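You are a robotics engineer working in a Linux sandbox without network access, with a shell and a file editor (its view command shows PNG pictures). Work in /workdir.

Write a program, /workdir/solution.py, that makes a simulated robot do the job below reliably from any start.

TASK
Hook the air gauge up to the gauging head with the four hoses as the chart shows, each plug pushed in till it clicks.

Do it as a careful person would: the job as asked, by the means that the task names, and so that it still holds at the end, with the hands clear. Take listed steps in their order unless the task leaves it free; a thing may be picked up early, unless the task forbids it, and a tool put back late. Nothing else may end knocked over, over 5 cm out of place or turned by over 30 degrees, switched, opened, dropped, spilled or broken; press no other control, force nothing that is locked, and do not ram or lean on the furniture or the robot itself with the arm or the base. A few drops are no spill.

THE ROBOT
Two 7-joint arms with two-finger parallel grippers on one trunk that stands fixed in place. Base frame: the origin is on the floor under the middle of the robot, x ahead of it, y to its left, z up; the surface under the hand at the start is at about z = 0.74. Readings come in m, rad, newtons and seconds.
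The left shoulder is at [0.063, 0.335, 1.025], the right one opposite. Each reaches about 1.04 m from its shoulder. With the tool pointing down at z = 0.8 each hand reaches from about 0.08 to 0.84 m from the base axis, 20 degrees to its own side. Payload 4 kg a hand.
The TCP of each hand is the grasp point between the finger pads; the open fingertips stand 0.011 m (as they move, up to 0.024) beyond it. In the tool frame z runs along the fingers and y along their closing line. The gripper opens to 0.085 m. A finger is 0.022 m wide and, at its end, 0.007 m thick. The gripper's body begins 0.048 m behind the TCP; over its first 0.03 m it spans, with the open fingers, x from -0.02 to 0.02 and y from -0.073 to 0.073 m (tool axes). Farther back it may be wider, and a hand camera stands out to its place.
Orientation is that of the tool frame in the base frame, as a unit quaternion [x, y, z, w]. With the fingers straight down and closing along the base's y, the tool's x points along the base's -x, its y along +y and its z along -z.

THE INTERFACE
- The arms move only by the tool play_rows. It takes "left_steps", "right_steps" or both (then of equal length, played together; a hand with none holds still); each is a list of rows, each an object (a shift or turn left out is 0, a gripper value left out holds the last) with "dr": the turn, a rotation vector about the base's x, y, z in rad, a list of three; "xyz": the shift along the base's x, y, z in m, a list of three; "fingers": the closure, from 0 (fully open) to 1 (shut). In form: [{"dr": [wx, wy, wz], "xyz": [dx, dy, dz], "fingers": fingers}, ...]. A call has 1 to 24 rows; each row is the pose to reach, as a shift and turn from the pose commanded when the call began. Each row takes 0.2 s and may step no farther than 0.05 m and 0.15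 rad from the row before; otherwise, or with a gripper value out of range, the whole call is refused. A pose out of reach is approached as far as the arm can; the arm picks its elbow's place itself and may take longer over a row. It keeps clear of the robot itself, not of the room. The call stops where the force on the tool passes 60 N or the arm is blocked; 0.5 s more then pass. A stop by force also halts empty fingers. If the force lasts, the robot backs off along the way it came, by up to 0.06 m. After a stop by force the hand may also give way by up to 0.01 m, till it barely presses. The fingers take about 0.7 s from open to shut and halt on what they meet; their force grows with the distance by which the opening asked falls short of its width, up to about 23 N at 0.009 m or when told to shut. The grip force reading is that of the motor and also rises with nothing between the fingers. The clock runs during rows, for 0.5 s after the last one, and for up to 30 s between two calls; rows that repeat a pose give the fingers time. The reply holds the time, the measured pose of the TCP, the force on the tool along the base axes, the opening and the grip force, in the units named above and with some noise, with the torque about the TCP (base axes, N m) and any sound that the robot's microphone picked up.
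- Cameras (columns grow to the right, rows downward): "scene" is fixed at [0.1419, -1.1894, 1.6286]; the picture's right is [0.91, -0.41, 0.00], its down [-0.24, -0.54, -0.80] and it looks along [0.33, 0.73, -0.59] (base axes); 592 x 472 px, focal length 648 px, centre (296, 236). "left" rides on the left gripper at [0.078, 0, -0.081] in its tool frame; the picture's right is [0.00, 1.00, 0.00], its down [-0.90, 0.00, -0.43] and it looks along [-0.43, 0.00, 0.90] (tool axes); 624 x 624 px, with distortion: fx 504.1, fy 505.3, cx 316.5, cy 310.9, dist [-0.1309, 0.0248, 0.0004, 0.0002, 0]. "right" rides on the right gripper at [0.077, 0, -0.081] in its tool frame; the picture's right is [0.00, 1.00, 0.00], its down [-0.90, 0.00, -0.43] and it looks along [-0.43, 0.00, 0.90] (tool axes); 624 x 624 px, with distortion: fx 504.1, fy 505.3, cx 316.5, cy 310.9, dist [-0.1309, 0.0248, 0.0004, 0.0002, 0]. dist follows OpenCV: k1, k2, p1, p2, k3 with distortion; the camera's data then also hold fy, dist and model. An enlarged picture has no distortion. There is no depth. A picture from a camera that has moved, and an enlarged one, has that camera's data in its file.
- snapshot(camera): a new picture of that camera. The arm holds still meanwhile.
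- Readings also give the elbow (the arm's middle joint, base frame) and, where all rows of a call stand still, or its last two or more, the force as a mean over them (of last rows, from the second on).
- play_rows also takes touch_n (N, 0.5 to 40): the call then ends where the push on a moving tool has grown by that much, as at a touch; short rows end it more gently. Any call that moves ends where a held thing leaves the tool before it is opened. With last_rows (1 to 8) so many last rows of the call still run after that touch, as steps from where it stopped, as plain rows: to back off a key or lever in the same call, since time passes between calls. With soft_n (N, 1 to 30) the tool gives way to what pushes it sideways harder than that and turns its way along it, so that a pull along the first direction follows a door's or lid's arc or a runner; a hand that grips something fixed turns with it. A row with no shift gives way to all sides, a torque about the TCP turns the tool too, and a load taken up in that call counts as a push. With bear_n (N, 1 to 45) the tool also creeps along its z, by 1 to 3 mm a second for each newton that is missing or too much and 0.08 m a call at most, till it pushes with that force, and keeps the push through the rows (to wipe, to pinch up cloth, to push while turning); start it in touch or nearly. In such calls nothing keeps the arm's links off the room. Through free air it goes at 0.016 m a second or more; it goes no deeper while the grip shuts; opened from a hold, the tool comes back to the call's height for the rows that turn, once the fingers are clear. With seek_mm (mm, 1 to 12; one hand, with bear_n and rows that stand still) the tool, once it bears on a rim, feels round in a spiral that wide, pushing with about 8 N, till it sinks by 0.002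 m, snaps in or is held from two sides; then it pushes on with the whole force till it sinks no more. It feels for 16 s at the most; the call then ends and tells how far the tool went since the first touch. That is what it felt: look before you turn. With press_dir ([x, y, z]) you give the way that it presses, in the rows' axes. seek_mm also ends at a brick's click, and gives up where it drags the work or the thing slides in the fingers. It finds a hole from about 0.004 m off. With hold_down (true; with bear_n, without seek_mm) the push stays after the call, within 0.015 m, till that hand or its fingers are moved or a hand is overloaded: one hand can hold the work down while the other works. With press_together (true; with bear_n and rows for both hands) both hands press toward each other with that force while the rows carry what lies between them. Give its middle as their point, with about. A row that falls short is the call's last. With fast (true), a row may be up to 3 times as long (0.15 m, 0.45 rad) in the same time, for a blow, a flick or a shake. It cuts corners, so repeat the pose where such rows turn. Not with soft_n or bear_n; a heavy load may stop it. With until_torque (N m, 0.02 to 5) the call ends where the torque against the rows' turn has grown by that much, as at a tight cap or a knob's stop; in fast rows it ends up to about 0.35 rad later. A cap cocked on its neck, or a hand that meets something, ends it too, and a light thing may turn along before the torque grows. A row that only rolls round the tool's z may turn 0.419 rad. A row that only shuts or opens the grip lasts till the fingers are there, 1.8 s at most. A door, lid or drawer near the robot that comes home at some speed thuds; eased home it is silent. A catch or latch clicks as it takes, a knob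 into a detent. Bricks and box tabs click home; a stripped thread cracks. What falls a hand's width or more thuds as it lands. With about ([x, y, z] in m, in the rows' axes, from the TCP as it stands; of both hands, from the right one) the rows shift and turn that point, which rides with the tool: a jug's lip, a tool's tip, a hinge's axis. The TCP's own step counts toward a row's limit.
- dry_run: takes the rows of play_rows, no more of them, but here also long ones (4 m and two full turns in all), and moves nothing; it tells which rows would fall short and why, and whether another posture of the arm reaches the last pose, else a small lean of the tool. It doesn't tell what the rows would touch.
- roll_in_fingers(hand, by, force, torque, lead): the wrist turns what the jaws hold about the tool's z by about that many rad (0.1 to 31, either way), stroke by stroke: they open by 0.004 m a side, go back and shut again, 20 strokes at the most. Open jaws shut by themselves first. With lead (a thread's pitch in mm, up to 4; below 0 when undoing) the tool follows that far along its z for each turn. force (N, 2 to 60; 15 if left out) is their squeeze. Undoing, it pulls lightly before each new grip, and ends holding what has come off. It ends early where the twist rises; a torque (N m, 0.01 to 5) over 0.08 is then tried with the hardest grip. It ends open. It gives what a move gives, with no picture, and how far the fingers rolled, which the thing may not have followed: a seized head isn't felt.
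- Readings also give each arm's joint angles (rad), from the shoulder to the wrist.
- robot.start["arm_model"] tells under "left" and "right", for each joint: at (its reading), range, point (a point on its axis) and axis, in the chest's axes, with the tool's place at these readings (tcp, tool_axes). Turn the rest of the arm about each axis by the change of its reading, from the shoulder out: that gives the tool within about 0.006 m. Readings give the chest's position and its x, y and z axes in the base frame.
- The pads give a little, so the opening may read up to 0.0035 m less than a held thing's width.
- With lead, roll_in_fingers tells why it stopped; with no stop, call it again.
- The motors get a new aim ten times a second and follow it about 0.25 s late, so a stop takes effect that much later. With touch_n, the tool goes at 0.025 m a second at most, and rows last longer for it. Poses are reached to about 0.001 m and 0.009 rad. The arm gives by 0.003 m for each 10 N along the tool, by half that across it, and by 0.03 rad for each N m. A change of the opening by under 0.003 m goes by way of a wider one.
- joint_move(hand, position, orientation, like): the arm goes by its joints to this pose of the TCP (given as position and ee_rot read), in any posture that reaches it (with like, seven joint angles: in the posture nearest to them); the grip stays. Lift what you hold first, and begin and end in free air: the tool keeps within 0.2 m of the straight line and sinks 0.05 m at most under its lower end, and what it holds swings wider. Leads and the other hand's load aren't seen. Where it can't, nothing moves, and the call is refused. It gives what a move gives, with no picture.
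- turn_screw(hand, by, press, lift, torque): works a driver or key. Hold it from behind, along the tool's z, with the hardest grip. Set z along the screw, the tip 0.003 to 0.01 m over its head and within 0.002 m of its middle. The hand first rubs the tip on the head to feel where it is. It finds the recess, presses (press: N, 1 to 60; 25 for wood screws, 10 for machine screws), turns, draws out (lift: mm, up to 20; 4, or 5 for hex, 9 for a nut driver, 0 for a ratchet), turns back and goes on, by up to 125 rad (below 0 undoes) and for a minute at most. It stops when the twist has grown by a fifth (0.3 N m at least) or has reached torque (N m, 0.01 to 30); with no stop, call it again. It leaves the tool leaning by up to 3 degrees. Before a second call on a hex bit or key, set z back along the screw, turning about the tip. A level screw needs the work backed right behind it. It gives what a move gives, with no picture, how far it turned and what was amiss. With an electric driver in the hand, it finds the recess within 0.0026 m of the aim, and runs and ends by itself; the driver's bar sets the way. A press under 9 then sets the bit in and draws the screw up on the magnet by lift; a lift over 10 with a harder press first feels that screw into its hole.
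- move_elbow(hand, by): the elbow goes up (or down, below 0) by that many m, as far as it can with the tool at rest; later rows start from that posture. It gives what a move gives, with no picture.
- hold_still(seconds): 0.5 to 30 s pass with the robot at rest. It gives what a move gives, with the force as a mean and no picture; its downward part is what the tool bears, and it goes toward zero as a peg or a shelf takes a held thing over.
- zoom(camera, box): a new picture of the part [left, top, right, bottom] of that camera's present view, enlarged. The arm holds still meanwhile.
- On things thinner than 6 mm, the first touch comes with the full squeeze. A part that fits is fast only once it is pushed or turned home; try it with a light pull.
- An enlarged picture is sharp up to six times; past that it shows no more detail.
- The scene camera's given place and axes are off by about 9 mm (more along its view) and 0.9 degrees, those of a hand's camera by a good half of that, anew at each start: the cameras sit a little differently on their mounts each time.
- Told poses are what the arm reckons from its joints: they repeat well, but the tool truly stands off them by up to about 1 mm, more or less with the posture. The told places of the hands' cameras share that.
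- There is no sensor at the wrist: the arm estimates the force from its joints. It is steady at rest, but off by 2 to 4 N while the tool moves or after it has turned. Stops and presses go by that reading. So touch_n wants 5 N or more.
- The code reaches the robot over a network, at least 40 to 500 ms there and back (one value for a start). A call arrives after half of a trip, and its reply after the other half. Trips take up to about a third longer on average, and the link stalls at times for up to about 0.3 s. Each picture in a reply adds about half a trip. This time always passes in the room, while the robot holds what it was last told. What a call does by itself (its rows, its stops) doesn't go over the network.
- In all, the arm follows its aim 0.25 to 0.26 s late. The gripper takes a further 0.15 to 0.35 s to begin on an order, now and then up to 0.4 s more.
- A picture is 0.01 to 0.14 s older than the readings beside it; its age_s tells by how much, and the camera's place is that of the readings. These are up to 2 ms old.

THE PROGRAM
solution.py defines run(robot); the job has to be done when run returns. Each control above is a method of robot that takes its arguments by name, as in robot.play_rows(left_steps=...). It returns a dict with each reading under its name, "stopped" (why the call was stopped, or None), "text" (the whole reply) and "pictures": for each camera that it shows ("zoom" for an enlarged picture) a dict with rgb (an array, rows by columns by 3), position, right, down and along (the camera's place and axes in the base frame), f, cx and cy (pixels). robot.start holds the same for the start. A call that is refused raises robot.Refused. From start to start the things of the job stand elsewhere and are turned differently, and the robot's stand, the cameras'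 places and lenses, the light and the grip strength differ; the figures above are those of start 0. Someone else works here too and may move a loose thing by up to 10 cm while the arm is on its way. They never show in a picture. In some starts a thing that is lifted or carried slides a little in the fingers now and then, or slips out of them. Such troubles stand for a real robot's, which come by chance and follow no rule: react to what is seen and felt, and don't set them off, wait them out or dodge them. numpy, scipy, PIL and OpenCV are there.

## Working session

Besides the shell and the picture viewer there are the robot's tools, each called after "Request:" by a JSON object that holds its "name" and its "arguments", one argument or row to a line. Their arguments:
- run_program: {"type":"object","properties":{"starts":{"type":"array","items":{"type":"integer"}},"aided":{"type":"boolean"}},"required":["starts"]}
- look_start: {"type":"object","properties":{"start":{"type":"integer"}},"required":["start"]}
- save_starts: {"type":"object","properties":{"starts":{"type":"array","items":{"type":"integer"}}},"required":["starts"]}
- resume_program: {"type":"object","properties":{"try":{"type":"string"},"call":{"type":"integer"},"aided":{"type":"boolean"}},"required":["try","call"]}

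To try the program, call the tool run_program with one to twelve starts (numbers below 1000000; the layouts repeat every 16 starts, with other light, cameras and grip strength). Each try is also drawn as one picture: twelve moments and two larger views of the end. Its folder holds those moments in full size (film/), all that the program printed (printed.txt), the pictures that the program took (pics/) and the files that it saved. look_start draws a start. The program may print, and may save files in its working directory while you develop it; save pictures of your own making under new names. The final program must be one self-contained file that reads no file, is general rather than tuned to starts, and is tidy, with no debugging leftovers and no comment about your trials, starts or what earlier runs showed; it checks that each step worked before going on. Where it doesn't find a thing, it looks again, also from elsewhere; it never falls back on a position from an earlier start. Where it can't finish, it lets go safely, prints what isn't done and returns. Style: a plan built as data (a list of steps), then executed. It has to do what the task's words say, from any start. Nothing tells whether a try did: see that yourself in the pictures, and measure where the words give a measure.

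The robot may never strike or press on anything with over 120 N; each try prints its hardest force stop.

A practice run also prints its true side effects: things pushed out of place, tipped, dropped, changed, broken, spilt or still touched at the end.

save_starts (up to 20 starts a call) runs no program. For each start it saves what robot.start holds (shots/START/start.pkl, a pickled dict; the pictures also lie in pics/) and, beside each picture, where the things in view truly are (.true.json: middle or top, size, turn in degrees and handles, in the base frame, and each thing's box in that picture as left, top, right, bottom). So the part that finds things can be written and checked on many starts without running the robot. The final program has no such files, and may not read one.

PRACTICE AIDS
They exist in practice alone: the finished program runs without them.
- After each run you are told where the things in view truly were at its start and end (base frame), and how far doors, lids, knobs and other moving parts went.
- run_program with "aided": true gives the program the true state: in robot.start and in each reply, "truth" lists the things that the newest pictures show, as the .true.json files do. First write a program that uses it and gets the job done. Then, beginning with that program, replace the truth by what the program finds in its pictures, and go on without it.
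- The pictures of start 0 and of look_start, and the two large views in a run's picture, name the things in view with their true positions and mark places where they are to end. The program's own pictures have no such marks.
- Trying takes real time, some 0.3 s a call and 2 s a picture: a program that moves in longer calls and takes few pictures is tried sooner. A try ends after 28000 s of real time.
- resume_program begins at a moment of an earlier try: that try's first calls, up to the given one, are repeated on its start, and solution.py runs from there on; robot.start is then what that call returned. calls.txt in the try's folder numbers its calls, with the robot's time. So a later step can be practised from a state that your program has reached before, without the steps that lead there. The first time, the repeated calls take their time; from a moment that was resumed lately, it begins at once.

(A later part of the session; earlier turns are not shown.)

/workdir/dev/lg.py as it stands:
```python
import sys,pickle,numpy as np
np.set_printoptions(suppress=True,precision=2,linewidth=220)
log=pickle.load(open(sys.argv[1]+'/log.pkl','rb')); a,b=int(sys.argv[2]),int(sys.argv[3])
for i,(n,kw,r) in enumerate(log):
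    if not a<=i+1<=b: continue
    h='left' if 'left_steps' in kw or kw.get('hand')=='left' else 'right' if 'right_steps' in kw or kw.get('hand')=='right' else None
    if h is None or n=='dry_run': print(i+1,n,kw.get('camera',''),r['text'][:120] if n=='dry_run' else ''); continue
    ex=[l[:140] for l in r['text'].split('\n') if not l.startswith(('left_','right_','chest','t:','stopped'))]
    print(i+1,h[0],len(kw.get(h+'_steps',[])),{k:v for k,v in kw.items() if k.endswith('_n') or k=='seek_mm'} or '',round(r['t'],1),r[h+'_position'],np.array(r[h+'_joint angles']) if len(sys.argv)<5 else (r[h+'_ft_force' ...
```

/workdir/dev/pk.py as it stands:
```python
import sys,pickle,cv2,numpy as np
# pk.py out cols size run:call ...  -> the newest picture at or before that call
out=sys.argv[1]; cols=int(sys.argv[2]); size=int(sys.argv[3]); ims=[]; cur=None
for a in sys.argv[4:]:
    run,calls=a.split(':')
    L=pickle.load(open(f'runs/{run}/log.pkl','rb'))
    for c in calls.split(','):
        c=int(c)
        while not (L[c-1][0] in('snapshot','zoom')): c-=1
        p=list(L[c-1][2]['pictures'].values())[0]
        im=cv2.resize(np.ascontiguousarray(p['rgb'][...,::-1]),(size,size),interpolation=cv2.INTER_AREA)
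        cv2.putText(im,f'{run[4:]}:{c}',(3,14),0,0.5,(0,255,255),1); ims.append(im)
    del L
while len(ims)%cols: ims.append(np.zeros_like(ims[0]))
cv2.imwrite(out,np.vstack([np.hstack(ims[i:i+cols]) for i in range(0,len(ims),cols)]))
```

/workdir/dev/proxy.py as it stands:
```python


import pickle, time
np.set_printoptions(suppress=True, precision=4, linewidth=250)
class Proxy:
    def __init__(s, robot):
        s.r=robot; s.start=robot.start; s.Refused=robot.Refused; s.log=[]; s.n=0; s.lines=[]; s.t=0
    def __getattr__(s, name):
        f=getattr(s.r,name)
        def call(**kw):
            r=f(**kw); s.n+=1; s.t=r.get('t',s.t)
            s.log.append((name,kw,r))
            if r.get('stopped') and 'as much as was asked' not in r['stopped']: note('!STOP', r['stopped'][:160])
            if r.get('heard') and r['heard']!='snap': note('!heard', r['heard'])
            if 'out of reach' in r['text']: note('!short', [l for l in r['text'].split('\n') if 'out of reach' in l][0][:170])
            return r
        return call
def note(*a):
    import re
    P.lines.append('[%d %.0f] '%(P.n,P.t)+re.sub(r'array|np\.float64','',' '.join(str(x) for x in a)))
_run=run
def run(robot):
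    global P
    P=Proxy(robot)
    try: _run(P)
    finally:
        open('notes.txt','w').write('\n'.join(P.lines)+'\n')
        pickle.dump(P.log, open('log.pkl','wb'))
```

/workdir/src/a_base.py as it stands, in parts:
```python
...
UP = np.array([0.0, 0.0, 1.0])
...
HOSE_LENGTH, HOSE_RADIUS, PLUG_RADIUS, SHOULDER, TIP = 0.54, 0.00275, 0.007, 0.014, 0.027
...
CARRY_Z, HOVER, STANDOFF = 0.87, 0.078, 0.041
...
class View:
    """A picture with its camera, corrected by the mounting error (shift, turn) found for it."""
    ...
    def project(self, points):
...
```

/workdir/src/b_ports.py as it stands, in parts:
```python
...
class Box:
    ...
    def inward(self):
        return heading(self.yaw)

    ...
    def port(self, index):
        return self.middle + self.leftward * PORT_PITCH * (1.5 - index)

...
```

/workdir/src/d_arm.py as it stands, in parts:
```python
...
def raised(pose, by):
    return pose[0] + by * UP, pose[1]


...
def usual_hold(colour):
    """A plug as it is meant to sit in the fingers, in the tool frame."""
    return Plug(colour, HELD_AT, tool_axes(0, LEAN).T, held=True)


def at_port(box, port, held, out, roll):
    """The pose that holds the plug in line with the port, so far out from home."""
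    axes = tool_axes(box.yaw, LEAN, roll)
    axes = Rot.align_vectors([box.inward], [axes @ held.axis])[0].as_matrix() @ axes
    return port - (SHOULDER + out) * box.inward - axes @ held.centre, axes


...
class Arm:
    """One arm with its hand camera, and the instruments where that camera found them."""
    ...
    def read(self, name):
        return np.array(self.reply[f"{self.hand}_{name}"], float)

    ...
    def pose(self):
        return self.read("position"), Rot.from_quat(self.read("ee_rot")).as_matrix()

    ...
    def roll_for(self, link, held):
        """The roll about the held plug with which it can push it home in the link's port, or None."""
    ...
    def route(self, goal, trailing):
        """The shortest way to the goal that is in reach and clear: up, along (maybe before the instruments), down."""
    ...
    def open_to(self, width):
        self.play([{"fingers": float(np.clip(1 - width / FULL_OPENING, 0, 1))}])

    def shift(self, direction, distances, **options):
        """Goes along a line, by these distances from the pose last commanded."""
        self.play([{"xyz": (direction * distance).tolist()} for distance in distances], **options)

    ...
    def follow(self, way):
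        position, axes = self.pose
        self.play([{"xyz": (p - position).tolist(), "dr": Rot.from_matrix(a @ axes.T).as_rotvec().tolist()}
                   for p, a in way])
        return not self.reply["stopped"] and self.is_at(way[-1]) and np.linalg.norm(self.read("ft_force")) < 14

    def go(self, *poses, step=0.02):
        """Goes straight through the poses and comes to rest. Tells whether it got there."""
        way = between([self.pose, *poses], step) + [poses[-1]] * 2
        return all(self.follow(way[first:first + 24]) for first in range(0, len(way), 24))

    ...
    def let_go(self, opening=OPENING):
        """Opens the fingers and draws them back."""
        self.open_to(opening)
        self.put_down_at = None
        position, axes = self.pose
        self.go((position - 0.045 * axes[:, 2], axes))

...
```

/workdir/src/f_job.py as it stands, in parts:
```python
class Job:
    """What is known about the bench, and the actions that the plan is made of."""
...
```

View /tmp/a.png

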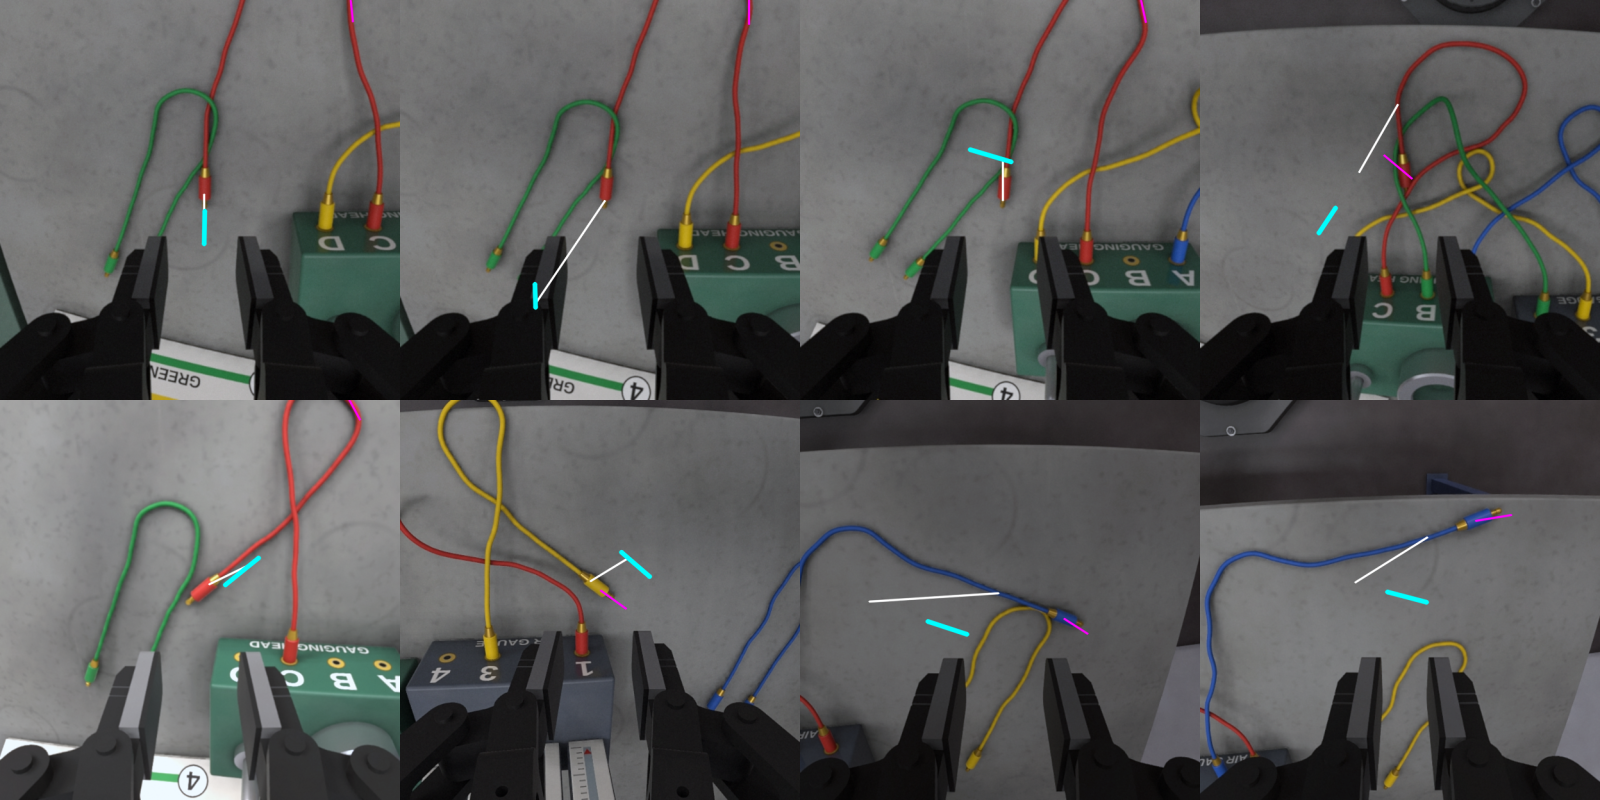

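```bash
cd /workdir; cat dev/mk.sh; cat > dev/faults_tail.py <<'E'

RNG=None; FAULTED=set(); HALF=[False]
_plug_in,_push_home=Job.plug_in,Job.push_home
def plug_in(self, arm, link):
    global RNG
    if RNG is None: RNG=np.random.default_rng(int(abs(arm.mount[0])*1e9))
    if link not in FAULTED and RNG.random()<0.4:
        FAULTED.add(link)
        kind=RNG.choice(['carry','carry','carry','half'])
        if kind=='half':
            note('EV FAULT half',link.colour,link.box); HALF[0]=True
        else:
            box,held=arm.boxes[link.box],usual_hold(link.colour)
            way=arm.route(at_port(box,box.port(link.index),held,STANDOFF,arm.roll_for(link,held)),True)
            k=int(RNG.integers(1,len(way)+1))
            for i in range(0,k,6): arm.follow(way[i:min(k,i+6)])
            note('EV FAULT drop',link.colour,link.box,k,len(way))
            arm.open_to(0.03); arm.open_to(0)
            return False
    return _plug_in(self,arm,link)
def push_home(self,arm,box,port,held):
    if not HALF[0]: return _push_home(self,arm,box,port,held)
    HALF[0]=False
    p,a=arm.pose; out=box.inward@(port-p-a@held.centre)-SHOULDER
    arm.shift(box.inward,np.arange(0.002,out-0.006,0.002),touch_n=12)
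    keep=arm.put_down_at; arm.let_go(); arm.open_to(0); arm.put_down_at=keep
    return False
Job.plug_in,Job.push_home=plug_in,push_home
E
cat dev/proxy.py dev/faults_tail.py > dev/faults.py; dev/mk.sh dev/faults.py
```

```text
#!/bin/bash
# mk.sh [tail files]: dev build.  mk.sh final: the clean build
cd /workdir; S="src/a_base.py src/b_ports.py src/c_plugs.py src/c2_chart.py src/d_arm.py src/e_tug.py src/f_job.py"
if [ "$1" = final ]; then cat $S | grep -v -E "^\s*(if [^:]*: )?note\(" > solution.py; else cat $S "$@" > solution.py; fi
python -c "import solution"; rm -rf __pycache__
```

Request:
{"name": "run_program", "arguments": {
  "starts": [40,33,34,35,36,37],
  "aided": true
}}

```text
start 40: the program ran to its end; ended at 1748 s after 1019 calls; force stops 0; side effects: none; picture: runs/014_start40/film.png
truly, at the start (base frame, m): red hose middle [0.359, -0.271, 0.743]; red plug middle [0.496, -0.212, 0.747], turned -77.0 degrees; red plug middle [0.509, -0.277, 0.747], turned -81.0 degrees; blue hose middle [0.326, 0.517, 0.743]; blue plug middle [0.475, 0.501, 0.747], turned -108.0 degrees; blue plug middle [0.456, 0.441, 0.747], turned -108.0 degrees; yellow hose middle [0.324, 0.293, 0.743]; yellow plug middle [0.468, 0.335, 0.747], turned -86.0 degrees; yellow plug middle [0.472, 0.272, 0.747], turned -86.0 degrees; green hose middle [0.506, -0.335, 0.744]; green plug middle [0.649, -0.374, 0.747], turned -114.0 degrees; green plug middle [0.631, -0.413, 0.747], turned -114.0 degrees; air gauge middle [0.606, 0.169, 0.9], turned -84.0 degrees; gauging head middle [0.596, -0.072, 0.816], turned -85.0 degrees
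truly, at the end (base frame, m): red hose middle [0.427, 0.061, 0.766]; red plug middle [0.515, -0.103, 0.78], turned -87.0 degrees; red plug middle [0.516, 0.236, 0.78], turned -83.0 degrees; blue hose middle [0.392, 0.093, 0.759]; blue plug middle [0.521, 0.186, 0.78], turned -84.0 degrees; yellow hose middle [0.426, -0.011, 0.762]; yellow plug middle [0.525, 0.136, 0.78], turned -83.0 degrees; green hose middle [0.402, -0.009, 0.757]; green plug middle [0.503, -0.124, 0.747], turned -146.0 degrees; green plug middle [0.512, -0.054, 0.78], turned -86.0 degrees
Could not plug the green hose into port 4 of the gauge: the plug could not be taken.
Could not plug the green hose into port 4 of the gauge: the plug could not be taken.
Could not plug the green hose into port 4 of the gauge: the plug could not be taken.
Not done: plug the green hose into port 4 of the gauge.

start 33: the program ran to its end; ended at 1137 s after 620 calls; force stops 0; side effects: none; picture: runs/014_start33/film.png
truly, at the start (base frame, m): red hose middle [0.311, -0.173, 0.743]; red plug middle [0.456, -0.208, 0.747], turned -116.0 degrees; red plug middle [0.428, -0.266, 0.747], turned -116.0 degrees; blue hose middle [0.508, 0.345, 0.743]; blue plug middle [0.656, 0.362, 0.747], turned -96.0 degrees; blue plug middle [0.65, 0.298, 0.747], turned -96.0 degrees; yellow hose middle [0.348, 0.251, 0.743]; yellow plug middle [0.496, 0.271, 0.747], turned -94.0 degrees; yellow plug middle [0.491, 0.208, 0.747], turned -94.0 degrees; green hose middle [0.404, -0.435, 0.743]; green plug middle [0.549, -0.396, 0.747], turned -88.0 degrees; green plug middle [0.551, -0.46, 0.747], turned -88.0 degrees; air gauge middle [0.558, 0.07, 0.9], turned -85.0 degrees; gauging head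 middle [0.58, -0.174, 0.816], turned -88.0 degrees
truly, at the end (base frame, m): red hose middle [0.388, -0.041, 0.769]; red plug middle [0.498, -0.202, 0.78], turned -89.0 degrees; red plug middle [0.469, 0.137, 0.78], turned -83.0 degrees; blue hose middle [0.357, -0.025, 0.77]; blue plug middle [0.493, -0.103, 0.78], turned -88.0 degrees; blue plug middle [0.473, 0.088, 0.78], turned -85.0 degrees; yellow hose middle [0.398, -0.115, 0.762]; yellow plug middle [0.477, 0.037, 0.78], turned -83.0 degrees; yellow plug middle [0.501, -0.253, 0.78], turned -88.0 degrees; green hose middle [0.359, -0.093, 0.762]; green plug middle [0.495, -0.153, 0.779], turned -87.0 degrees; green plug middle [0.482, -0.012, 0.78], turned -85.0 degrees
All eight plugs are home.

start 34: the program ran to its end; ended at 570 s after 346 calls; force stops 0; side effects: none; picture: runs/014_start34/film.png
truly, at the start (base frame, m): red hose middle [0.414, -0.262, 0.743]; red plug middle [0.533, -0.171, 0.747], turned -65.0 degrees; red plug middle [0.56, -0.229, 0.747], turned -65.0 degrees; blue hose middle [0.387, 0.406, 0.743]; blue plug middle [0.523, 0.469, 0.747], turned -78.0 degrees; blue plug middle [0.537, 0.406, 0.747], turned -78.0 degrees; yellow hose middle [0.603, 0.386, 0.743]; yellow plug middle [0.749, 0.352, 0.747], turned -115.0 degrees; yellow plug middle [0.721, 0.294, 0.747], turned -115.0 degrees; green hose middle [0.426, -0.409, 0.743]; green plug middle [0.575, -0.392, 0.747], turned -96.0 degrees; green plug middle [0.568, -0.456, 0.747], turned -96.0 degrees; air gauge middle [0.732, 0.106, 0.9], turned -87.0 degrees; gauging head middle [0.697, -0.13, 0.816], turned -91.0 degrees
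truly, at the end (base frame, m): red hose middle [0.533, 0.012, 0.77]; red plug middle [0.613, -0.153, 0.78], turned -93.0 degrees; red plug middle [0.646, 0.176, 0.78], turned -86.0 degrees; blue hose middle [0.509, 0.018, 0.777]; blue plug middle [0.616, -0.053, 0.78], turned -92.0 degrees; blue plug middle [0.649, 0.127, 0.78], turned -87.0 degrees; yellow hose middle [0.509, -0.042, 0.778]; yellow plug middle [0.612, -0.203, 0.78], turned -93.0 degrees; yellow plug middle [0.65, 0.077, 0.78], turned -87.0 degrees; green hose middle [0.505, -0.02, 0.758]; green plug middle [0.614, -0.103, 0.78], turned -92.0 degrees; green plug middle [0.653, 0.027, 0.78], turned -87.0 degrees
All eight plugs are home.

start 35: the program ran to its end; ended at 666 s after 346 calls; force stops 0; side effects: none; picture: runs/014_start35/film.png
truly, at the start (base frame, m): red hose middle [0.588, -0.286, 0.743]; red plug middle [0.733, -0.322, 0.747], turned -116.0 degrees; blue hose middle [0.616, 0.469, 0.743]; blue plug middle [0.763, 0.44, 0.747], turned -114.0 degrees; blue plug middle [0.737, 0.381, 0.747], turned -114.0 degrees; yellow hose middle [0.495, 0.283, 0.743]; yellow plug middle [0.637, 0.331, 0.747], turned -84.0 degrees; yellow plug middle [0.644, 0.267, 0.747], turned -84.0 degrees; green hose middle [0.459, -0.422, 0.743]; green plug middle [0.604, -0.386, 0.747], turned -88.0 degrees; green plug middle [0.606, -0.45, 0.747], turned -88.0 degrees; air gauge middle [0.682, 0.124, 0.9], turned -99.0 degrees; gauging head middle [0.663, -0.122, 0.816], turned -97.0 degrees
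truly, at the end (base frame, m): red hose middle [0.493, 0.046, 0.774]; red plug middle [0.577, -0.136, 0.78], turned -98.0 degrees; red plug middle [0.61, 0.21, 0.78], turned -98.0 degrees; blue hose middle [0.47, 0.069, 0.771]; blue plug middle [0.59, -0.037, 0.78], turned -97.0 degrees; blue plug middle [0.604, 0.161, 0.78], turned -99.0 degrees; yellow hose middle [0.498, -0.028, 0.761]; yellow plug middle [0.596, 0.111, 0.78], turned -97.0 degrees; yellow plug middle [0.571, -0.185, 0.78], turned -99.0 degrees; green hose middle [0.459, 0.008, 0.757]; green plug middle [0.585, -0.087, 0.78], turned -98.0 degrees; green plug middle [0.587, 0.062, 0.78], turned -98.0 degrees
All eight plugs are home.

start 36: the program ran to its end; ended at 1547 s after 952 calls; force stops 1, the hardest at 66 N; side effects: none; picture: runs/014_start36/film.png
truly, at the start (base frame, m): red hose middle [0.322, -0.166, 0.742]; red plug middle [0.469, -0.191, 0.747], turned -112.0 degrees; red plug middle [0.445, -0.251, 0.747], turned -112.0 degrees; blue hose middle [0.573, 0.38, 0.743]; blue plug middle [0.717, 0.421, 0.747], turned -86.0 degrees; blue plug middle [0.721, 0.357, 0.747], turned -86.0 degrees; yellow hose middle [0.357, 0.325, 0.743]; yellow plug middle [0.498, 0.275, 0.747], turned -122.0 degrees; yellow plug middle [0.464, 0.22, 0.747], turned -122.0 degrees; green hose middle [0.368, -0.299, 0.743]; green plug middle [0.517, -0.303, 0.747], turned -104.0 degrees; green plug middle [0.502, -0.365, 0.747], turned -104.0 degrees; gauging head middle [0.626, -0.122, 0.816], turned -97.0 degrees; air gauge middle [0.66, 0.126, 0.9], turned -97.0 degrees
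truly, at the end (base frame, m): red hose middle [0.379, 0.104, 0.758]; red plug middle [0.539, 0.042, 0.747], turned -98.0 degrees; red plug middle [0.483, 0.163, 0.78], turned -58.0 degrees; blue hose middle [0.411, 0.088, 0.767]; blue plug middle [0.555, -0.006, 0.78], turned -110.0 degrees; blue plug middle [0.511, 0.122, 0.779], turned -60.0 degrees; yellow hose middle [0.364, -0.007, 0.751]; yellow plug middle [0.475, 0.159, 0.747], turned -77.0 degrees; yellow plug middle [0.503, -0.147, 0.78], turned -111.0 degrees; green hose middle [0.419, 0.002, 0.758]; green plug middle [0.538, -0.053, 0.78], turned -111.0 degrees; green plug middle [0.563, 0.036, 0.779], turned -59.0 degrees
Could not plug the yellow hose into port 3 of the gauge: the plug did not click home.
Could not plug the yellow hose into port 3 of the gauge: the plug could not be taken.
Could not plug the yellow hose into port 3 of the gauge: the plug could not be taken.
Not done: plug the yellow hose into port 3 of the gauge.

start 37: the program ran to its end; ended at 759 s after 440 calls; force stops 0; side effects: none; picture: runs/014_start37/film.png
truly, at the start (base frame, m): red hose middle [0.351, -0.324, 0.743]; red plug middle [0.462, -0.223, 0.747], turned -60.0 degrees; red plug middle [0.492, -0.276, 0.747], turned -60.0 degrees; blue hose middle [0.459, 0.395, 0.745]; blue plug middle [0.598, 0.451, 0.747], turned -85.0 degrees; blue plug middle [0.608, 0.389, 0.747], turned -81.0 degrees; yellow hose middle [0.363, 0.38, 0.744]; yellow plug middle [0.511, 0.384, 0.747], turned -96.0 degrees; yellow plug middle [0.504, 0.334, 0.747], turned -99.0 degrees; green hose middle [0.41, -0.327, 0.748]; green plug middle [0.548, -0.336, 0.748], turned 93.0 degrees; green plug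 middle [0.546, -0.387, 0.747], turned 63.0 degrees; air gauge middle [0.599, 0.173, 0.9], turned -87.0 degrees; gauging head middle [0.571, -0.07, 0.816], turned -94.0 degrees
truly, at the end (base frame, m): red hose middle [0.4, 0.073, 0.768]; red plug middle [0.486, -0.089, 0.779], turned -95.0 degrees; red plug middle [0.512, 0.243, 0.78], turned -85.0 degrees; blue hose middle [0.377, 0.106, 0.777]; blue plug middle [0.493, 0.01, 0.78], turned -94.0 degrees; blue plug middle [0.515, 0.194, 0.78], turned -87.0 degrees; yellow hose middle [0.377, 0.015, 0.775]; yellow plug middle [0.483, -0.139, 0.78], turned -94.0 degrees; yellow plug middle [0.517, 0.144, 0.78], turned -87.0 degrees; green hose middle [0.377, 0.052, 0.757]; green plug middle [0.519, 0.094, 0.78], turned 93.0 degrees; green plug middle [0.49, -0.039, 0.779], turned 85.0 degrees
All eight plugs are home.
```

```bash
cd /workdir; python dev/dig.py runs/014_* | cut -c1-1500
```

```text
014_start33 T 1131 grip 40 F 19 port n17 ag>=0.03 out -0.3..7.1 | 175:tug; 261:FAULT drop green gauge 10 15; 267:port green gauge empty; 324:tug; 330:gripfail; 394:tug; 400:gripfail; 464:tug; 482:right failed; 487:tug; 496:gripfail; 506:right failed; 511:tug
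014_start34 T 564 grip 30 F 19 port n16 ag>=0.80 out -0.2..1.7 | 232:left failed; 239:tug
014_start35 T 656 grip 39 F 19 port n17 ag>=0.12 out -2.1..1.3 | 91:FAULT drop yellow gauge 4 13; 92:!heard thud; 97:port yellow gauge empty; 128:tug
014_start36 T 1538 grip 35 F 19 port n70 ag>=0.00 out -2.9..7.4 | 156:FAULT drop yellow gauge 7 9; 157:!heard thud; 162:port yellow gauge empty; 182:port yellow gauge empty; 203:port yellow gauge empty; 223:port yellow gauge empty; 241:FAULT drop yellow head 2 13; 248:port yellow head empty; 274:port yellow head empty; 402:FAULT drop blue head 6 17; 409:port blue head empty; 439:port yellow gauge empty; 516:left failed; 578:tug; 654:hose end (([0.51 , 0.167, 0.747]), (1.08)); 660:tug; 672:travel failed left [0.38 0.12 1.03] [ 22.3 -17.9 -46.1]; 673:!STOP stopped in row 2 (left hand): the force on the tool passed its l; 673:!heard pop; 673:travel failed left [0.38 0.4  1.03] [ 0.3 -1.   0.3]; 688:travel failed right [ 0.512 -0.142  0.844] [-5.2 -2.3 16.8]; 688:right failed; 689:travel failed right [ 0.42 -0.55  1.05] [ 0.3 -1.1  0.6]; 700:left failed; 706:tug; 735:travel failed right [ 0.512 -0.142  0.844] [-0.2 -2.3 18.8]; 735:right failed; 736:travel failed right [ 0.42 -0.55  1.05] [-1.8 -1.4 -0.7]; 755:tug; 757:travel failed right [ 0.507 -0.148  0.841] [-6.7 -5.4 24.1]; 758:!STOP stopped in row 3 (right hand): the held thing left the tool; the; 758:travel failed right [ 0.42 -0.55  1.05] [ 0.9 -3.4  2.1]; 778:travel failed right [ 0.512 -0.143  0.844] [-3.8 -2.8 18.1]; 778:right failed; 779:travel failed right [ 0.42 -0.55  1.05] [ 0.  -1.   1.1]; 785:port red gauge None; 785:port yellow gauge None; 785:port green gauge None; 785:port blue gauge None; 787:port red gauge N
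014_start37 T 750 grip 30 F 19 port n19 ag>=0.03 out -0.7..7.5 | 93:FAULT drop green head 14 15; 100:port green head empty; 143:gripfail; 145:right failed; 149:tug; 221:FAULT drop red gauge 2 21; 229:port red gauge empty; 297:left failed; 302:tug; 328:FAULT drop yellow head 15 19; 334:port yellow head empty
014_start40 T 1739 grip 32 F 19 port n33 ag>=0.03 out -0.2..8.0 | 167:FAULT drop blue head 5 18; 168:!heard thud; 174:port blue head empty; 239:right failed; 245:tug; 305:FAULT drop green head 16 16; 311:port green head empty; 344:tug(none); 346:tug(none); 356:tug(none); 358:tug(none); 368:tug(none); 370:tug(none); 380:tug(none); 382:tug(none); 392:tug(none); 394:tug(none); 404:tug(none); 406:tug(none); 416:tug(none); 418:tug(none); 428:tug(none); 430:tug(none); 440:tug(none); 442:tug(none); 452:tug(none); 454:tug(none); 464:tug(none); 466:tug(none); 476:tug(none); 478:tug(none); 488:tug(none); 490:tug(none); 500:tug(none); 502:tug(none); 512:tug(none); 514:tug(none); 524:tug(none); 526:tug(none); 536:tug(none); 538:tug(none); 548:tug(none); 550:tug(none); 558:port green gauge empty; 569:tug(none); 571:tug(none); 581:tug(none); 583:tug(none); 593:tug(none); 595:tug(none); 605:tug(none); 607:tug(none); 617:tug(none); 619:tug(none); 629:tug(none); 631:tug(none); 641:tug(none); 643:tug(none); 653:tug(none); 655:tug(none); 665:tug(none); 667:tug(none); 677:tug(none); 679:tug(none); 689:tug(none); 691:tug(none); 701:tug(none); 703:tug(none); 713:tug(none); 715:tug(none); 725:tug(none); 727:tug(none); 737:tug(none); 739:tug(none); 749:tug(none); 751:tug(none); 761:tug(none); 763:tug(none); 773:tug(none); 775:tug(none); 783:port green gauge empty; 794:tug(none); 796:tug(none); 806:tug(none); 808:tug(none); 818:tug(none); 820:tug(none); 830:tug(none); 832:tug(none); 842:tug(none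); 84
```

View /workdir/runs/014_start36/film.png

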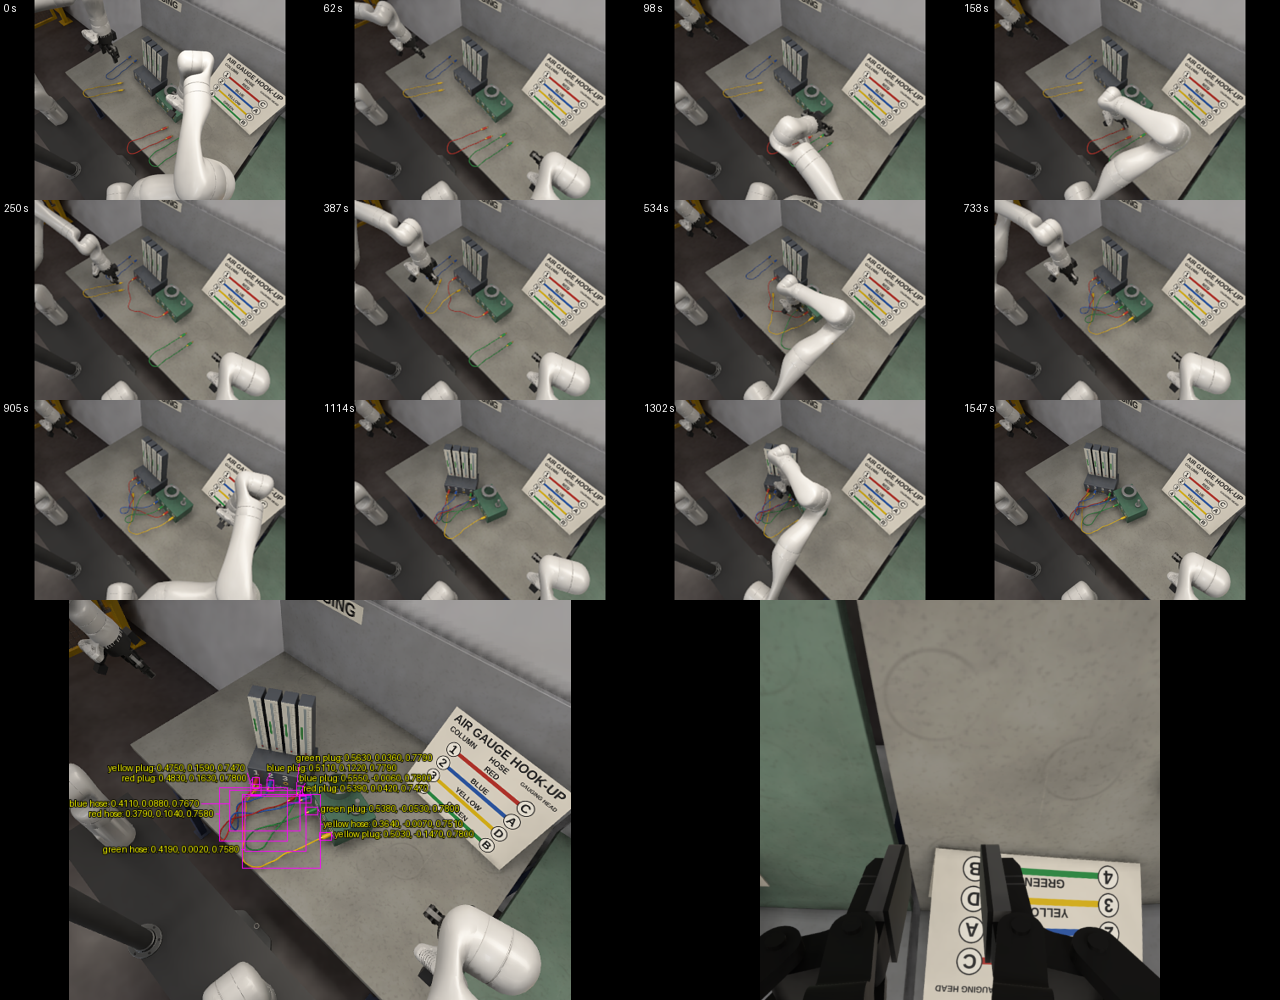

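```bash
cd /workdir; awk -F'[][ ]' '($2>=150 && $2<=280) || ($2>=500 && $2<=692)' runs/014_start36/notes.txt | grep -v -E "\] press|find.*\[\]$" | cut -c1-210; python dev/pk.py /tmp/a.png 4 400 014_start36:162,170,177,182,196,218,516,578,660,668,679,706
```

```text
[154 262] grip 0.0009619494430251896 0.014 34.4
[156 264] EV FAULT drop yellow gauge 7 9
[157 266] !heard thud
[162 272] port yellow gauge 2 -0.0026 0.0001 0.0001 0.1
[162 272] EV port yellow gauge empty
[164 274] find left (0.38, 0.12, 0, 0.1) [(([0.509, 0.287, 0.747]), (0.48), (0.94)), (([0.543, 0.126, 0.747]), (-0.03), (0.66))]
[168 279] hover (([0.545 , 0.1255, 0.7462]), (-0.02), (0.68))
[173 289] grip 0.0010619494430251786 0.014 35.1
[175 291] held [-0.3178  0.3223 16.6136] -13.4 0.86 [0.013  0.1084 0.0788] None
[182 305] port yellow gauge 2 0.006 0.0006 0.0 0.12
[182 305] EV port yellow gauge empty
[184 308] find left (0.38, 0.12, 0, 0.1) [(([0.509, 0.287, 0.747]), (0.57), (0.93)), (([0.543, 0.126, 0.747]), (-0.04), (0.69))]
[189 314] hover (([0.5453, 0.1265, 0.7465]), (-0.05), (0.92))
[194 324] grip 0.0013619494430252566 0.014 35.3
[196 326] held [ 0.2215  0.3253 16.2932] -13.5 0.88 [0.0108 0.0899 0.24  ] None
[203 340] port yellow gauge 2 -0.0029 -0.0003 0.0001 0.11
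[203 340] EV port yellow gauge empty
[205 342] find left (0.38, 0.12, 0, 0.1) [(([0.509, 0.287, 0.747]), (0.57), (0.94)), (([0.544, 0.128, 0.747]), (-0.09), (0.66))]
[209 347] hover (([0.5453, 0.1279, 0.7463]), (-0.07), (0.69))
[214 357] grip 0.0014619494430252455 0.014 34.8
[216 360] held [-0.9756  0.3906 16.8252] -13.7 0.85 [0.0157 0.1309 0.2944] None
[223 373] port yellow gauge 2 -0.0027 -0.0003 0.0001 0.12
[223 373] EV port yellow gauge empty
[223 373] STEP clear the hands
[225 378] STEP plug the yellow hose into port D of the head
[230 385] find left (0.38, 0.12, 0, 0.1) [(([0.509, 0.286, 0.747]), (0.57), (0.94)), (([0.545, 0.13 , 0.747]), (-0.1), (0.66))]
[235 392] hover (([0.5466, 0.1294, 0.7464]), (-0.07), (0.9))
[240 402] grip 0.0010619494430251786 0.014 34.4
[241 403] EV FAULT drop yellow head 2 13
[248 412] port yellow head 3 0.0061 0.0001 0.0 0.08
[248 412] EV port yellow head empty
[251 416] find left (0.38, 0.12, 0, 0.1) [(([0.51 , 0.286, 0.747]), (0.55), (0.94)), (([0.549, 0.14 , 0.747]), (0.06), (0.69))]
[255 420] hover (([0.5499, 0.1402, 0.7469]), (0.09), (0.92))
[260 430] grip 0.0011619494430252786 0.014 34.7
[264 436] held [-1.0144  0.2206 17.2071] -11.6 0.84 [0.0239 0.1892 0.1226] None
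[274 454] port yellow head 3 -0.0025 -0.0003 0.0001 0.1
[274 454] EV port yellow head empty
[277 459] find left (0.38, 0.12, 0, 0.1) [(([0.531, 0.216, 0.747]), (0.4), (0.79)), (([0.551, 0.143, 0.747]), (0.17), (0.67))]
[502 803] find right (0.6, 0.44, 0, 0.1) [(([ 0.985, -0.261,  0.747]), (1.34), (0.59)), (([ 0.983, -0.272,  0.747]), (1.41), (0.56))]
[507 812] find right (0.36, 0.24, -0.6, 0.1) [(([0.498, 0.13 , 0.747]), (0.87), (0.84))]
[516 827] hover None
[516 827] take left failed
[566 905] find right (0.6, 0.44, 0, 0.1) [(([ 0.986, -0.26 ,  0.747]), (1.31), (0.6)), (([ 0.982, -0.279,  0.747]), (-1.74), (0.5))]
[571 913] find right (0.36, 0.24, -0.6, 0.1) [(([0.498, 0.13 , 0.747]), (0.87), (0.82))]
[578 927] tug 26 [20] [0.494 0.13  0.747] 0.87 ((0.67), 20, ([ 0.327, -0.019,  0.743]), ([ 0.043, -0.025]), (0.7))
[587 943] grip 0.0012000000000000899 0.0043 34.6
[638 1019] find right (0.6, 0.44, 0, 0.1) [(([ 0.984, -0.261,  0.747]), (1.4), (0.59)), (([ 0.98 , -0.281,  0.747]), (-1.97), (0.5))]
[643 1028] find right (0.36, 0.24, -0.6, 0.1) [(([0.491, 0.136, 0.747]), (1.01), (0.62))]
[648 1036] find right (0.7, 0.46, -0.3, 0.1) [(([ 0.96 , -0.252,  0.747]), (1.39), (0.58)), (([ 0.939, -0.38 ,  0.747]), (1.4), (0.57)), (([ 0.937, -0.393,  0.747]), (1.59), (0.57)), (([ 0.931, -0.435,  0.747])
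[654 1046] EV hose end (([0.51 , 0.167, 0.747]), (1.08))
[660 1055] tug 24 [7] [0.51  0.167 0.747] 1.08 ((1.25), 7, ([0.456, 0.088, 0.743]), ([-0.043,  0.025]), (-0.7))
[668 1070] grip 0.0020000000000000018 0.0041 34.7
[672 1079] EV travel failed left [0.38 0.12 1.03] [ 22.3 -17.9 -46.1]
[673 1080] !STOP stopped in row 2 (left hand): the force on the tool passed its limit at 66 N (the readings are from after the stop); the commanded pose is now the measured one
[673 1080] !heard pop
[673 1080] EV travel failed left [0.38 0.4  1.03] [ 0.3 -1.   0.3]
[680 1090] find left (0.38, -0.14, 0, 0.1) [(([ 0.52 , -0.145,  0.748]), (-0.36), (0.68))]
[688 1106] EV travel failed right [ 0.512 -0.142  0.844] [-5.2 -2.3 16.8]
[688 1106] take right failed
[689 1108] EV travel failed right [ 0.42 -0.55  1.05] [ 0.3 -1.1  0.6]
```

View /tmp/a.png

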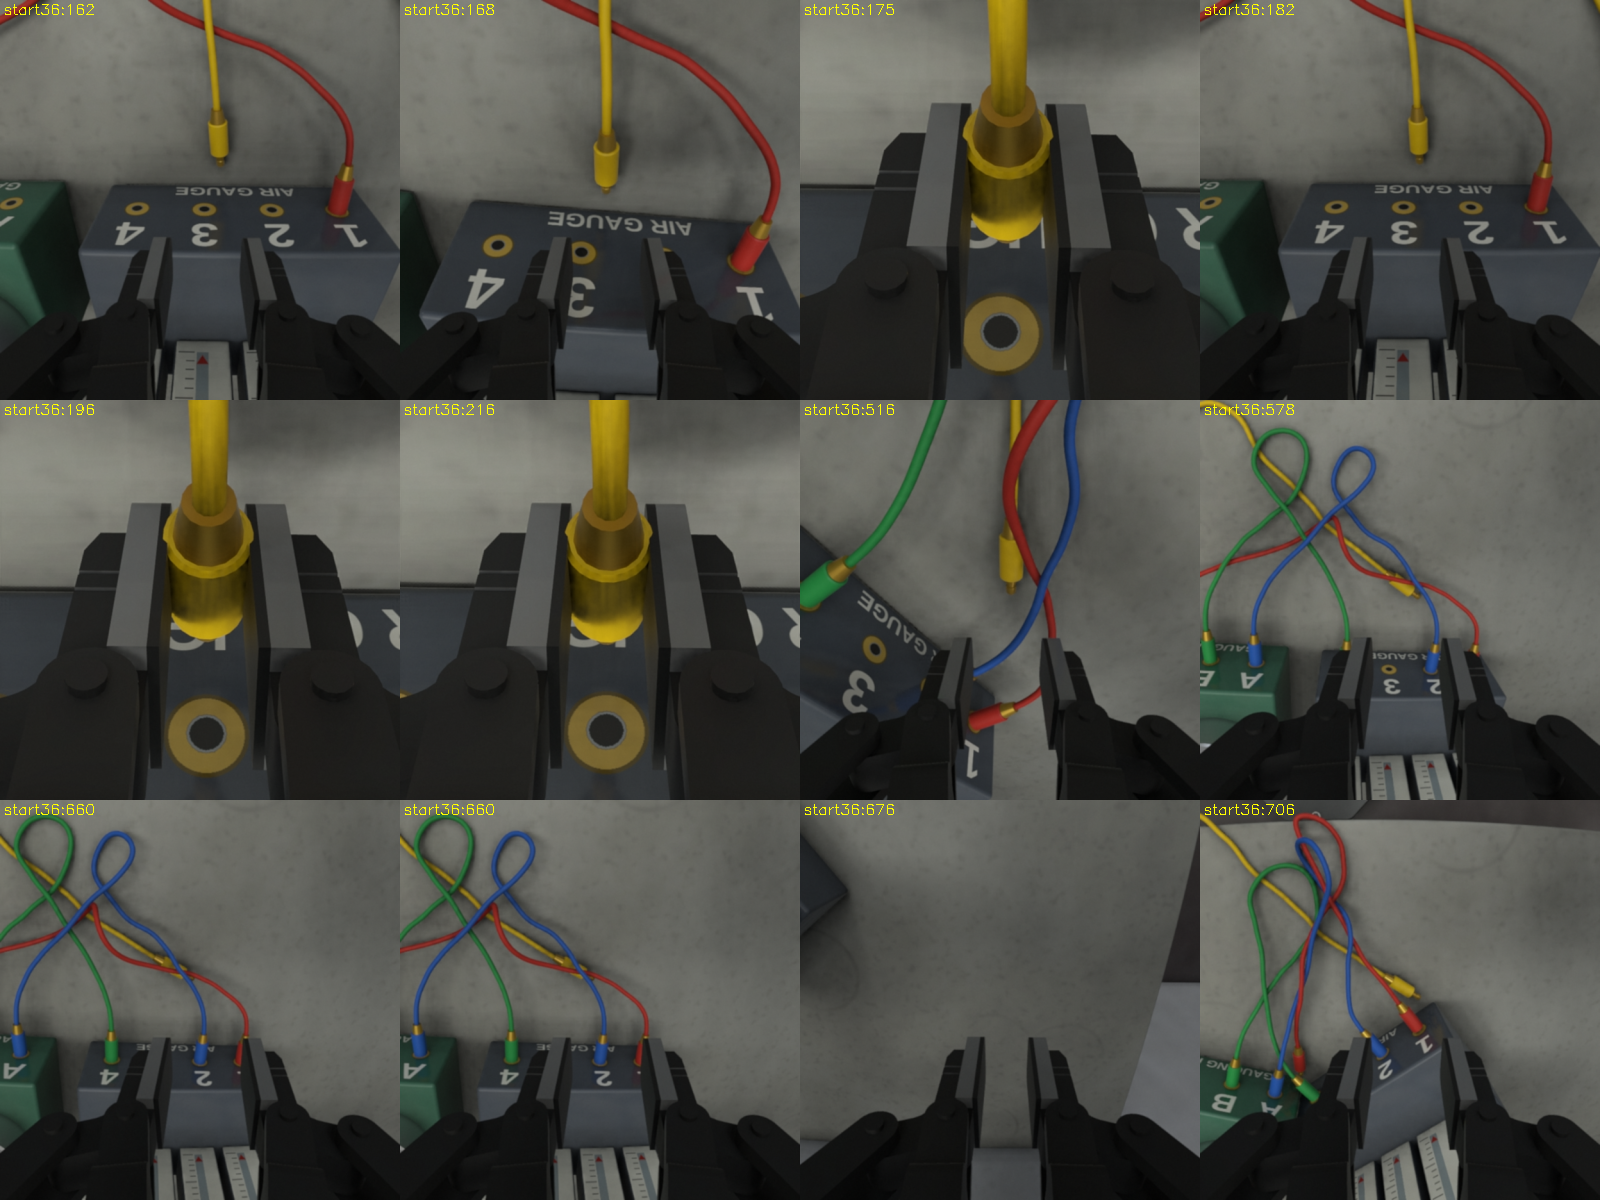

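```bash
cd /workdir; python dev/lg.py runs/014_start36 660 674 | cut -c1-220; cat dev/x1.py | head -30
```

```text
660 snapshot left 
661 l 1  1057.3 [0.442, 0.1333, 1.0001] [-0.15  0.77 -1.38  1.52 -2.33 -1.62 -1.24]  ["left joints allow a turn about the tool's z of: [4.538, -2.269]"]
662 l 6  1059.2 [0.4518, 0.0991, 0.9029] [-0.1   0.82 -1.15  1.64 -2.36 -1.26 -1.93]  ["left joints allow a turn about the tool's z of: [5.411, -1.745]"]
663 l 5  1060.9 [0.4568, 0.0885, 0.8411] [-0.05  0.87 -1.03  1.72 -2.29 -1.06 -2.21]  ["left joints allow a turn about the tool's z of: [5.585, -1.396]"]
664 l 1  1061.7 [0.4569, 0.0885, 0.8413] [-0.05  0.87 -1.03  1.72 -2.29 -1.06 -2.21]  ["left joints allow a turn about the tool's z of: [5.585, -1.396]"]
665 l 3  1062.9 [0.4561, 0.0874, 0.8413] [-0.05  0.88 -1.03  1.71 -2.29 -1.07 -2.21]  ["left joints allow a turn about the tool's z of: [5.585, -1.396]"]
666 l 23 {'touch_n': 8} 1068.2 [0.4558, 0.0881, 0.7644] [ 0.01  0.99 -0.91  1.77 -2.16 -0.92 -2.3 ] stopped in row 23 (left hand): the force on the tool changed by as muc ["left joints allow a turn about the tool's z of:
667 l 1  1069.0 [0.4558, 0.0881, 0.7655] [ 0.01  0.99 -0.92  1.77 -2.16 -0.92 -2.3 ]  ["left joints allow a turn about the tool's z of: [5.585, -1.396]"]
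668 l 1  1070.2 [0.4559, 0.0881, 0.7655] [ 0.01  0.99 -0.92  1.77 -2.16 -0.92 -2.3 ]  ["left joints allow a turn about the tool's z of: [5.585, -1.396]"]
669 l 12  1073.2 [0.4129, 0.1133, 0.7689] [-0.09  0.99 -1.05  1.94 -2.02 -0.94 -1.78]  ["left joints allow a turn about the tool's z of: [5.061, -2.094]"]
670 l 1  1075.3 [0.413, 0.1131, 0.7697] [-0.09  0.99 -1.05  1.94 -2.03 -0.94 -1.78]  ["left joints allow a turn about the tool's z of: [5.061, -2.094]"]
671 l 5  1076.9 [0.4131, 0.1132, 0.8109] [-0.13  0.92 -1.11  1.91 -2.13 -1.01 -1.71]  ["left joints allow a turn about the tool's z of: [5.061, -2.094]"]
672 l 6  1078.8 [0.3941, 0.1158, 0.9804] [-0.28  0.66 -1.45  1.79 -2.38 -1.32 -1.42]  ["left joints allow a turn about the tool's z of: [4.887, -2.094]"]
673 l 6  1079.7 [0.392, 0.1252, 0.9831] [-0.32  0.65 -1.47  1.8  -2.38 -1.32 -1.4 ] stopped in row 2 (left hand): the force on the tool passed its limit a ["left joints allow a turn about the tool's z of: [4.887, -2.094]
674 l 6  1081.6 [0.5173, 0.3146, 1.0108] [-0.75  0.81 -1.54  1.56 -2.27 -1.49 -0.82]  ["left joints allow a turn about the tool's z of: [4.189, -2.793]", 'stops so far: 1, the hardest at 66 N']

def run(robot):
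    np.set_printoptions(suppress=True, precision=1, linewidth=250)
    arm = Arm(robot, "left")
    p0, a0 = arm.pose
    box = Box("gauge", [0.6127, 0.135, 0.7804], -0.156)
    B = np.array([box.inward, box.leftward, UP])
    def show(tag):
        p, a = arm.pose
        print(tag, 'pos', B @ (p - p0) * 1000, 'rot', B @ Rot.from_matrix(a @ a0.T).as_rotvec() * 1000, 'F', B @ arm.read('ft_force'), arm.reply.get('heard'), (arm.reply['stopped'] or '')[:150], arm.reply['t'])
    for off in ([0,0.0012,0],[0,0,-0.0015],[0,0,0.002],[0,-0.0025,0.0015]):
        arm.go((p0 - 0.003*box.inward + np.array(off) @ B, a0)); arm.go((p0 + np.array(off) @ B, a0))
        arm.shift(box.inward, np.arange(0.002, 0.0121, 0.002), touch_n=12); show('enter %s' % off)
        if (B @ (arm.pose[0]-p0))[0] < 0.0065:
            arm.play([{}] * 3, bear_n=8, seek_mm=4, press_dir=box.inward.tolist()); show(' seek')
        arm.shift(-box.inward, [0.004,0.008,0.012,0.016])
    # let go of a plug that is half in
    arm.go((p0 - 0.003*box.inward, a0)); arm.go((p0, a0))
    arm.shift(box.inward, np.arange(0.002, 0.0101, 0.002)); show('half')
    arm.open_to(0.028)
    p, a = arm.pose
    arm.go((p - 0.045 * a[:, 2], a))
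    robot.hold_still(seconds=5)
    cv2.imwrite('half.png', robot.snapshot(camera='left')['pictures']['left']['rgb'][..., ::-1])
```

```bash
cd /workdir; cat > dev/x2.py <<'E'

def note(*a): print(*a)
def run(robot):
    np.set_printoptions(suppress=True, precision=3, linewidth=250)
    arm = Arm(robot, "left"); k=[0]
    def shot(tag):
        p=arm.pose[0]
        s=robot.snapshot(camera='left')['pictures']['left']['rgb']
        sc=robot.start['pictures'].get('scene') if 0 else robot.snapshot(camera='scene')['pictures']['scene']
        v=View(sc,np.zeros(6),1.0); u=v.project(p-0.02*UP)
        z=robot.zoom(camera='scene',box=[int(u[0]-55),int(u[1]-55),int(u[0]+55),int(u[1]+55)])['pictures']['zoom']['rgb']
        im=np.vstack([cv2.resize(s,(400,400)),cv2.resize(z,(400,400))])
        cv2.imwrite('x%d.png'%k[0],im[...,::-1]); k[0]+=1
        print(tag,p,arm.read('ft_force'),arm.read('opening'))
    shot('after tug')
    arm.open_to(0.014); 
    arm.go(raised(arm.pose,0.045)); shot('up')
    arm.go(raised(arm.pose,0.05)); shot('up2')
    arm.open_to(0.085); shot('open')
E
dev/mk.sh dev/x2.py
```

```text
(no output)
```

Request:
{"name": "resume_program", "arguments": {
  "try": "014_start36",
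  "call": 669
}}

```text
start 36: the program ran to its end; ended at 1084 s after 16 calls; force stops 0; side effects: none; picture: runs/015_start36/film.png
truly, at the start (base frame, m): red hose middle [0.322, -0.166, 0.742]; red plug middle [0.469, -0.191, 0.747], turned -112.0 degrees; red plug middle [0.445, -0.251, 0.747], turned -112.0 degrees; blue hose middle [0.573, 0.38, 0.743]; blue plug middle [0.717, 0.421, 0.747], turned -86.0 degrees; blue plug middle [0.721, 0.357, 0.747], turned -86.0 degrees; yellow hose middle [0.357, 0.325, 0.743]; yellow plug middle [0.498, 0.275, 0.747], turned -122.0 degrees; yellow plug middle [0.464, 0.22, 0.747], turned -122.0 degrees; green hose middle [0.368, -0.299, 0.743]; green plug middle [0.517, -0.303, 0.747], turned -104.0 degrees; green plug middle [0.502, -0.365, 0.747], turned -104.0 degrees; gauging head middle [0.626, -0.122, 0.816], turned -97.0 degrees; air gauge middle [0.66, 0.126, 0.9], turned -97.0 degrees
truly, at the end (base frame, m): red hose middle [0.46, 0.051, 0.769]; red plug middle [0.54, -0.135, 0.78], turned -100.0 degrees; red plug middle [0.586, 0.209, 0.78], turned -95.0 degrees; blue hose middle [0.442, 0.076, 0.777]; blue plug middle [0.554, -0.037, 0.78], turned -98.0 degrees; blue plug middle [0.581, 0.16, 0.78], turned -96.0 degrees; yellow hose middle [0.381, -0.06, 0.751]; yellow plug middle [0.452, 0.147, 0.747], turned -37.0 degrees; yellow plug middle [0.534, -0.186, 0.78], turned -98.0 degrees; green hose middle [0.429, 0.005, 0.763]; green plug middle [0.547, -0.086, 0.78], turned -98.0 degrees; green plug middle [0.569, 0.061, 0.78], turned -96.0 degrees; air gauge middle [0.66, 0.126, 0.9], turned -97.0 degrees; gauging head middle [0.626, -0.122, 0.816], turned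 -97.0 degrees
after tug [0.413 0.113 0.769] [0.2 0.3 6. ] 0.0041
up [0.413 0.113 0.811] [ 1.1  0.3 -1.9] 0.014
up2 [0.416 0.115 0.86 ] [ 6.   2.5 -5.7] 0.014
open [0.416 0.115 0.859] [-0.2 -0.1 -0.1] 0.0848
```

```bash
cd /workdir; python -c "
import cv2,numpy as np
cv2.imwrite('/tmp/a.png',np.hstack([cv2.imread('runs/015_start36/x%d.png'%k) for k in range(4)]))"
```

```text
(no output)
```

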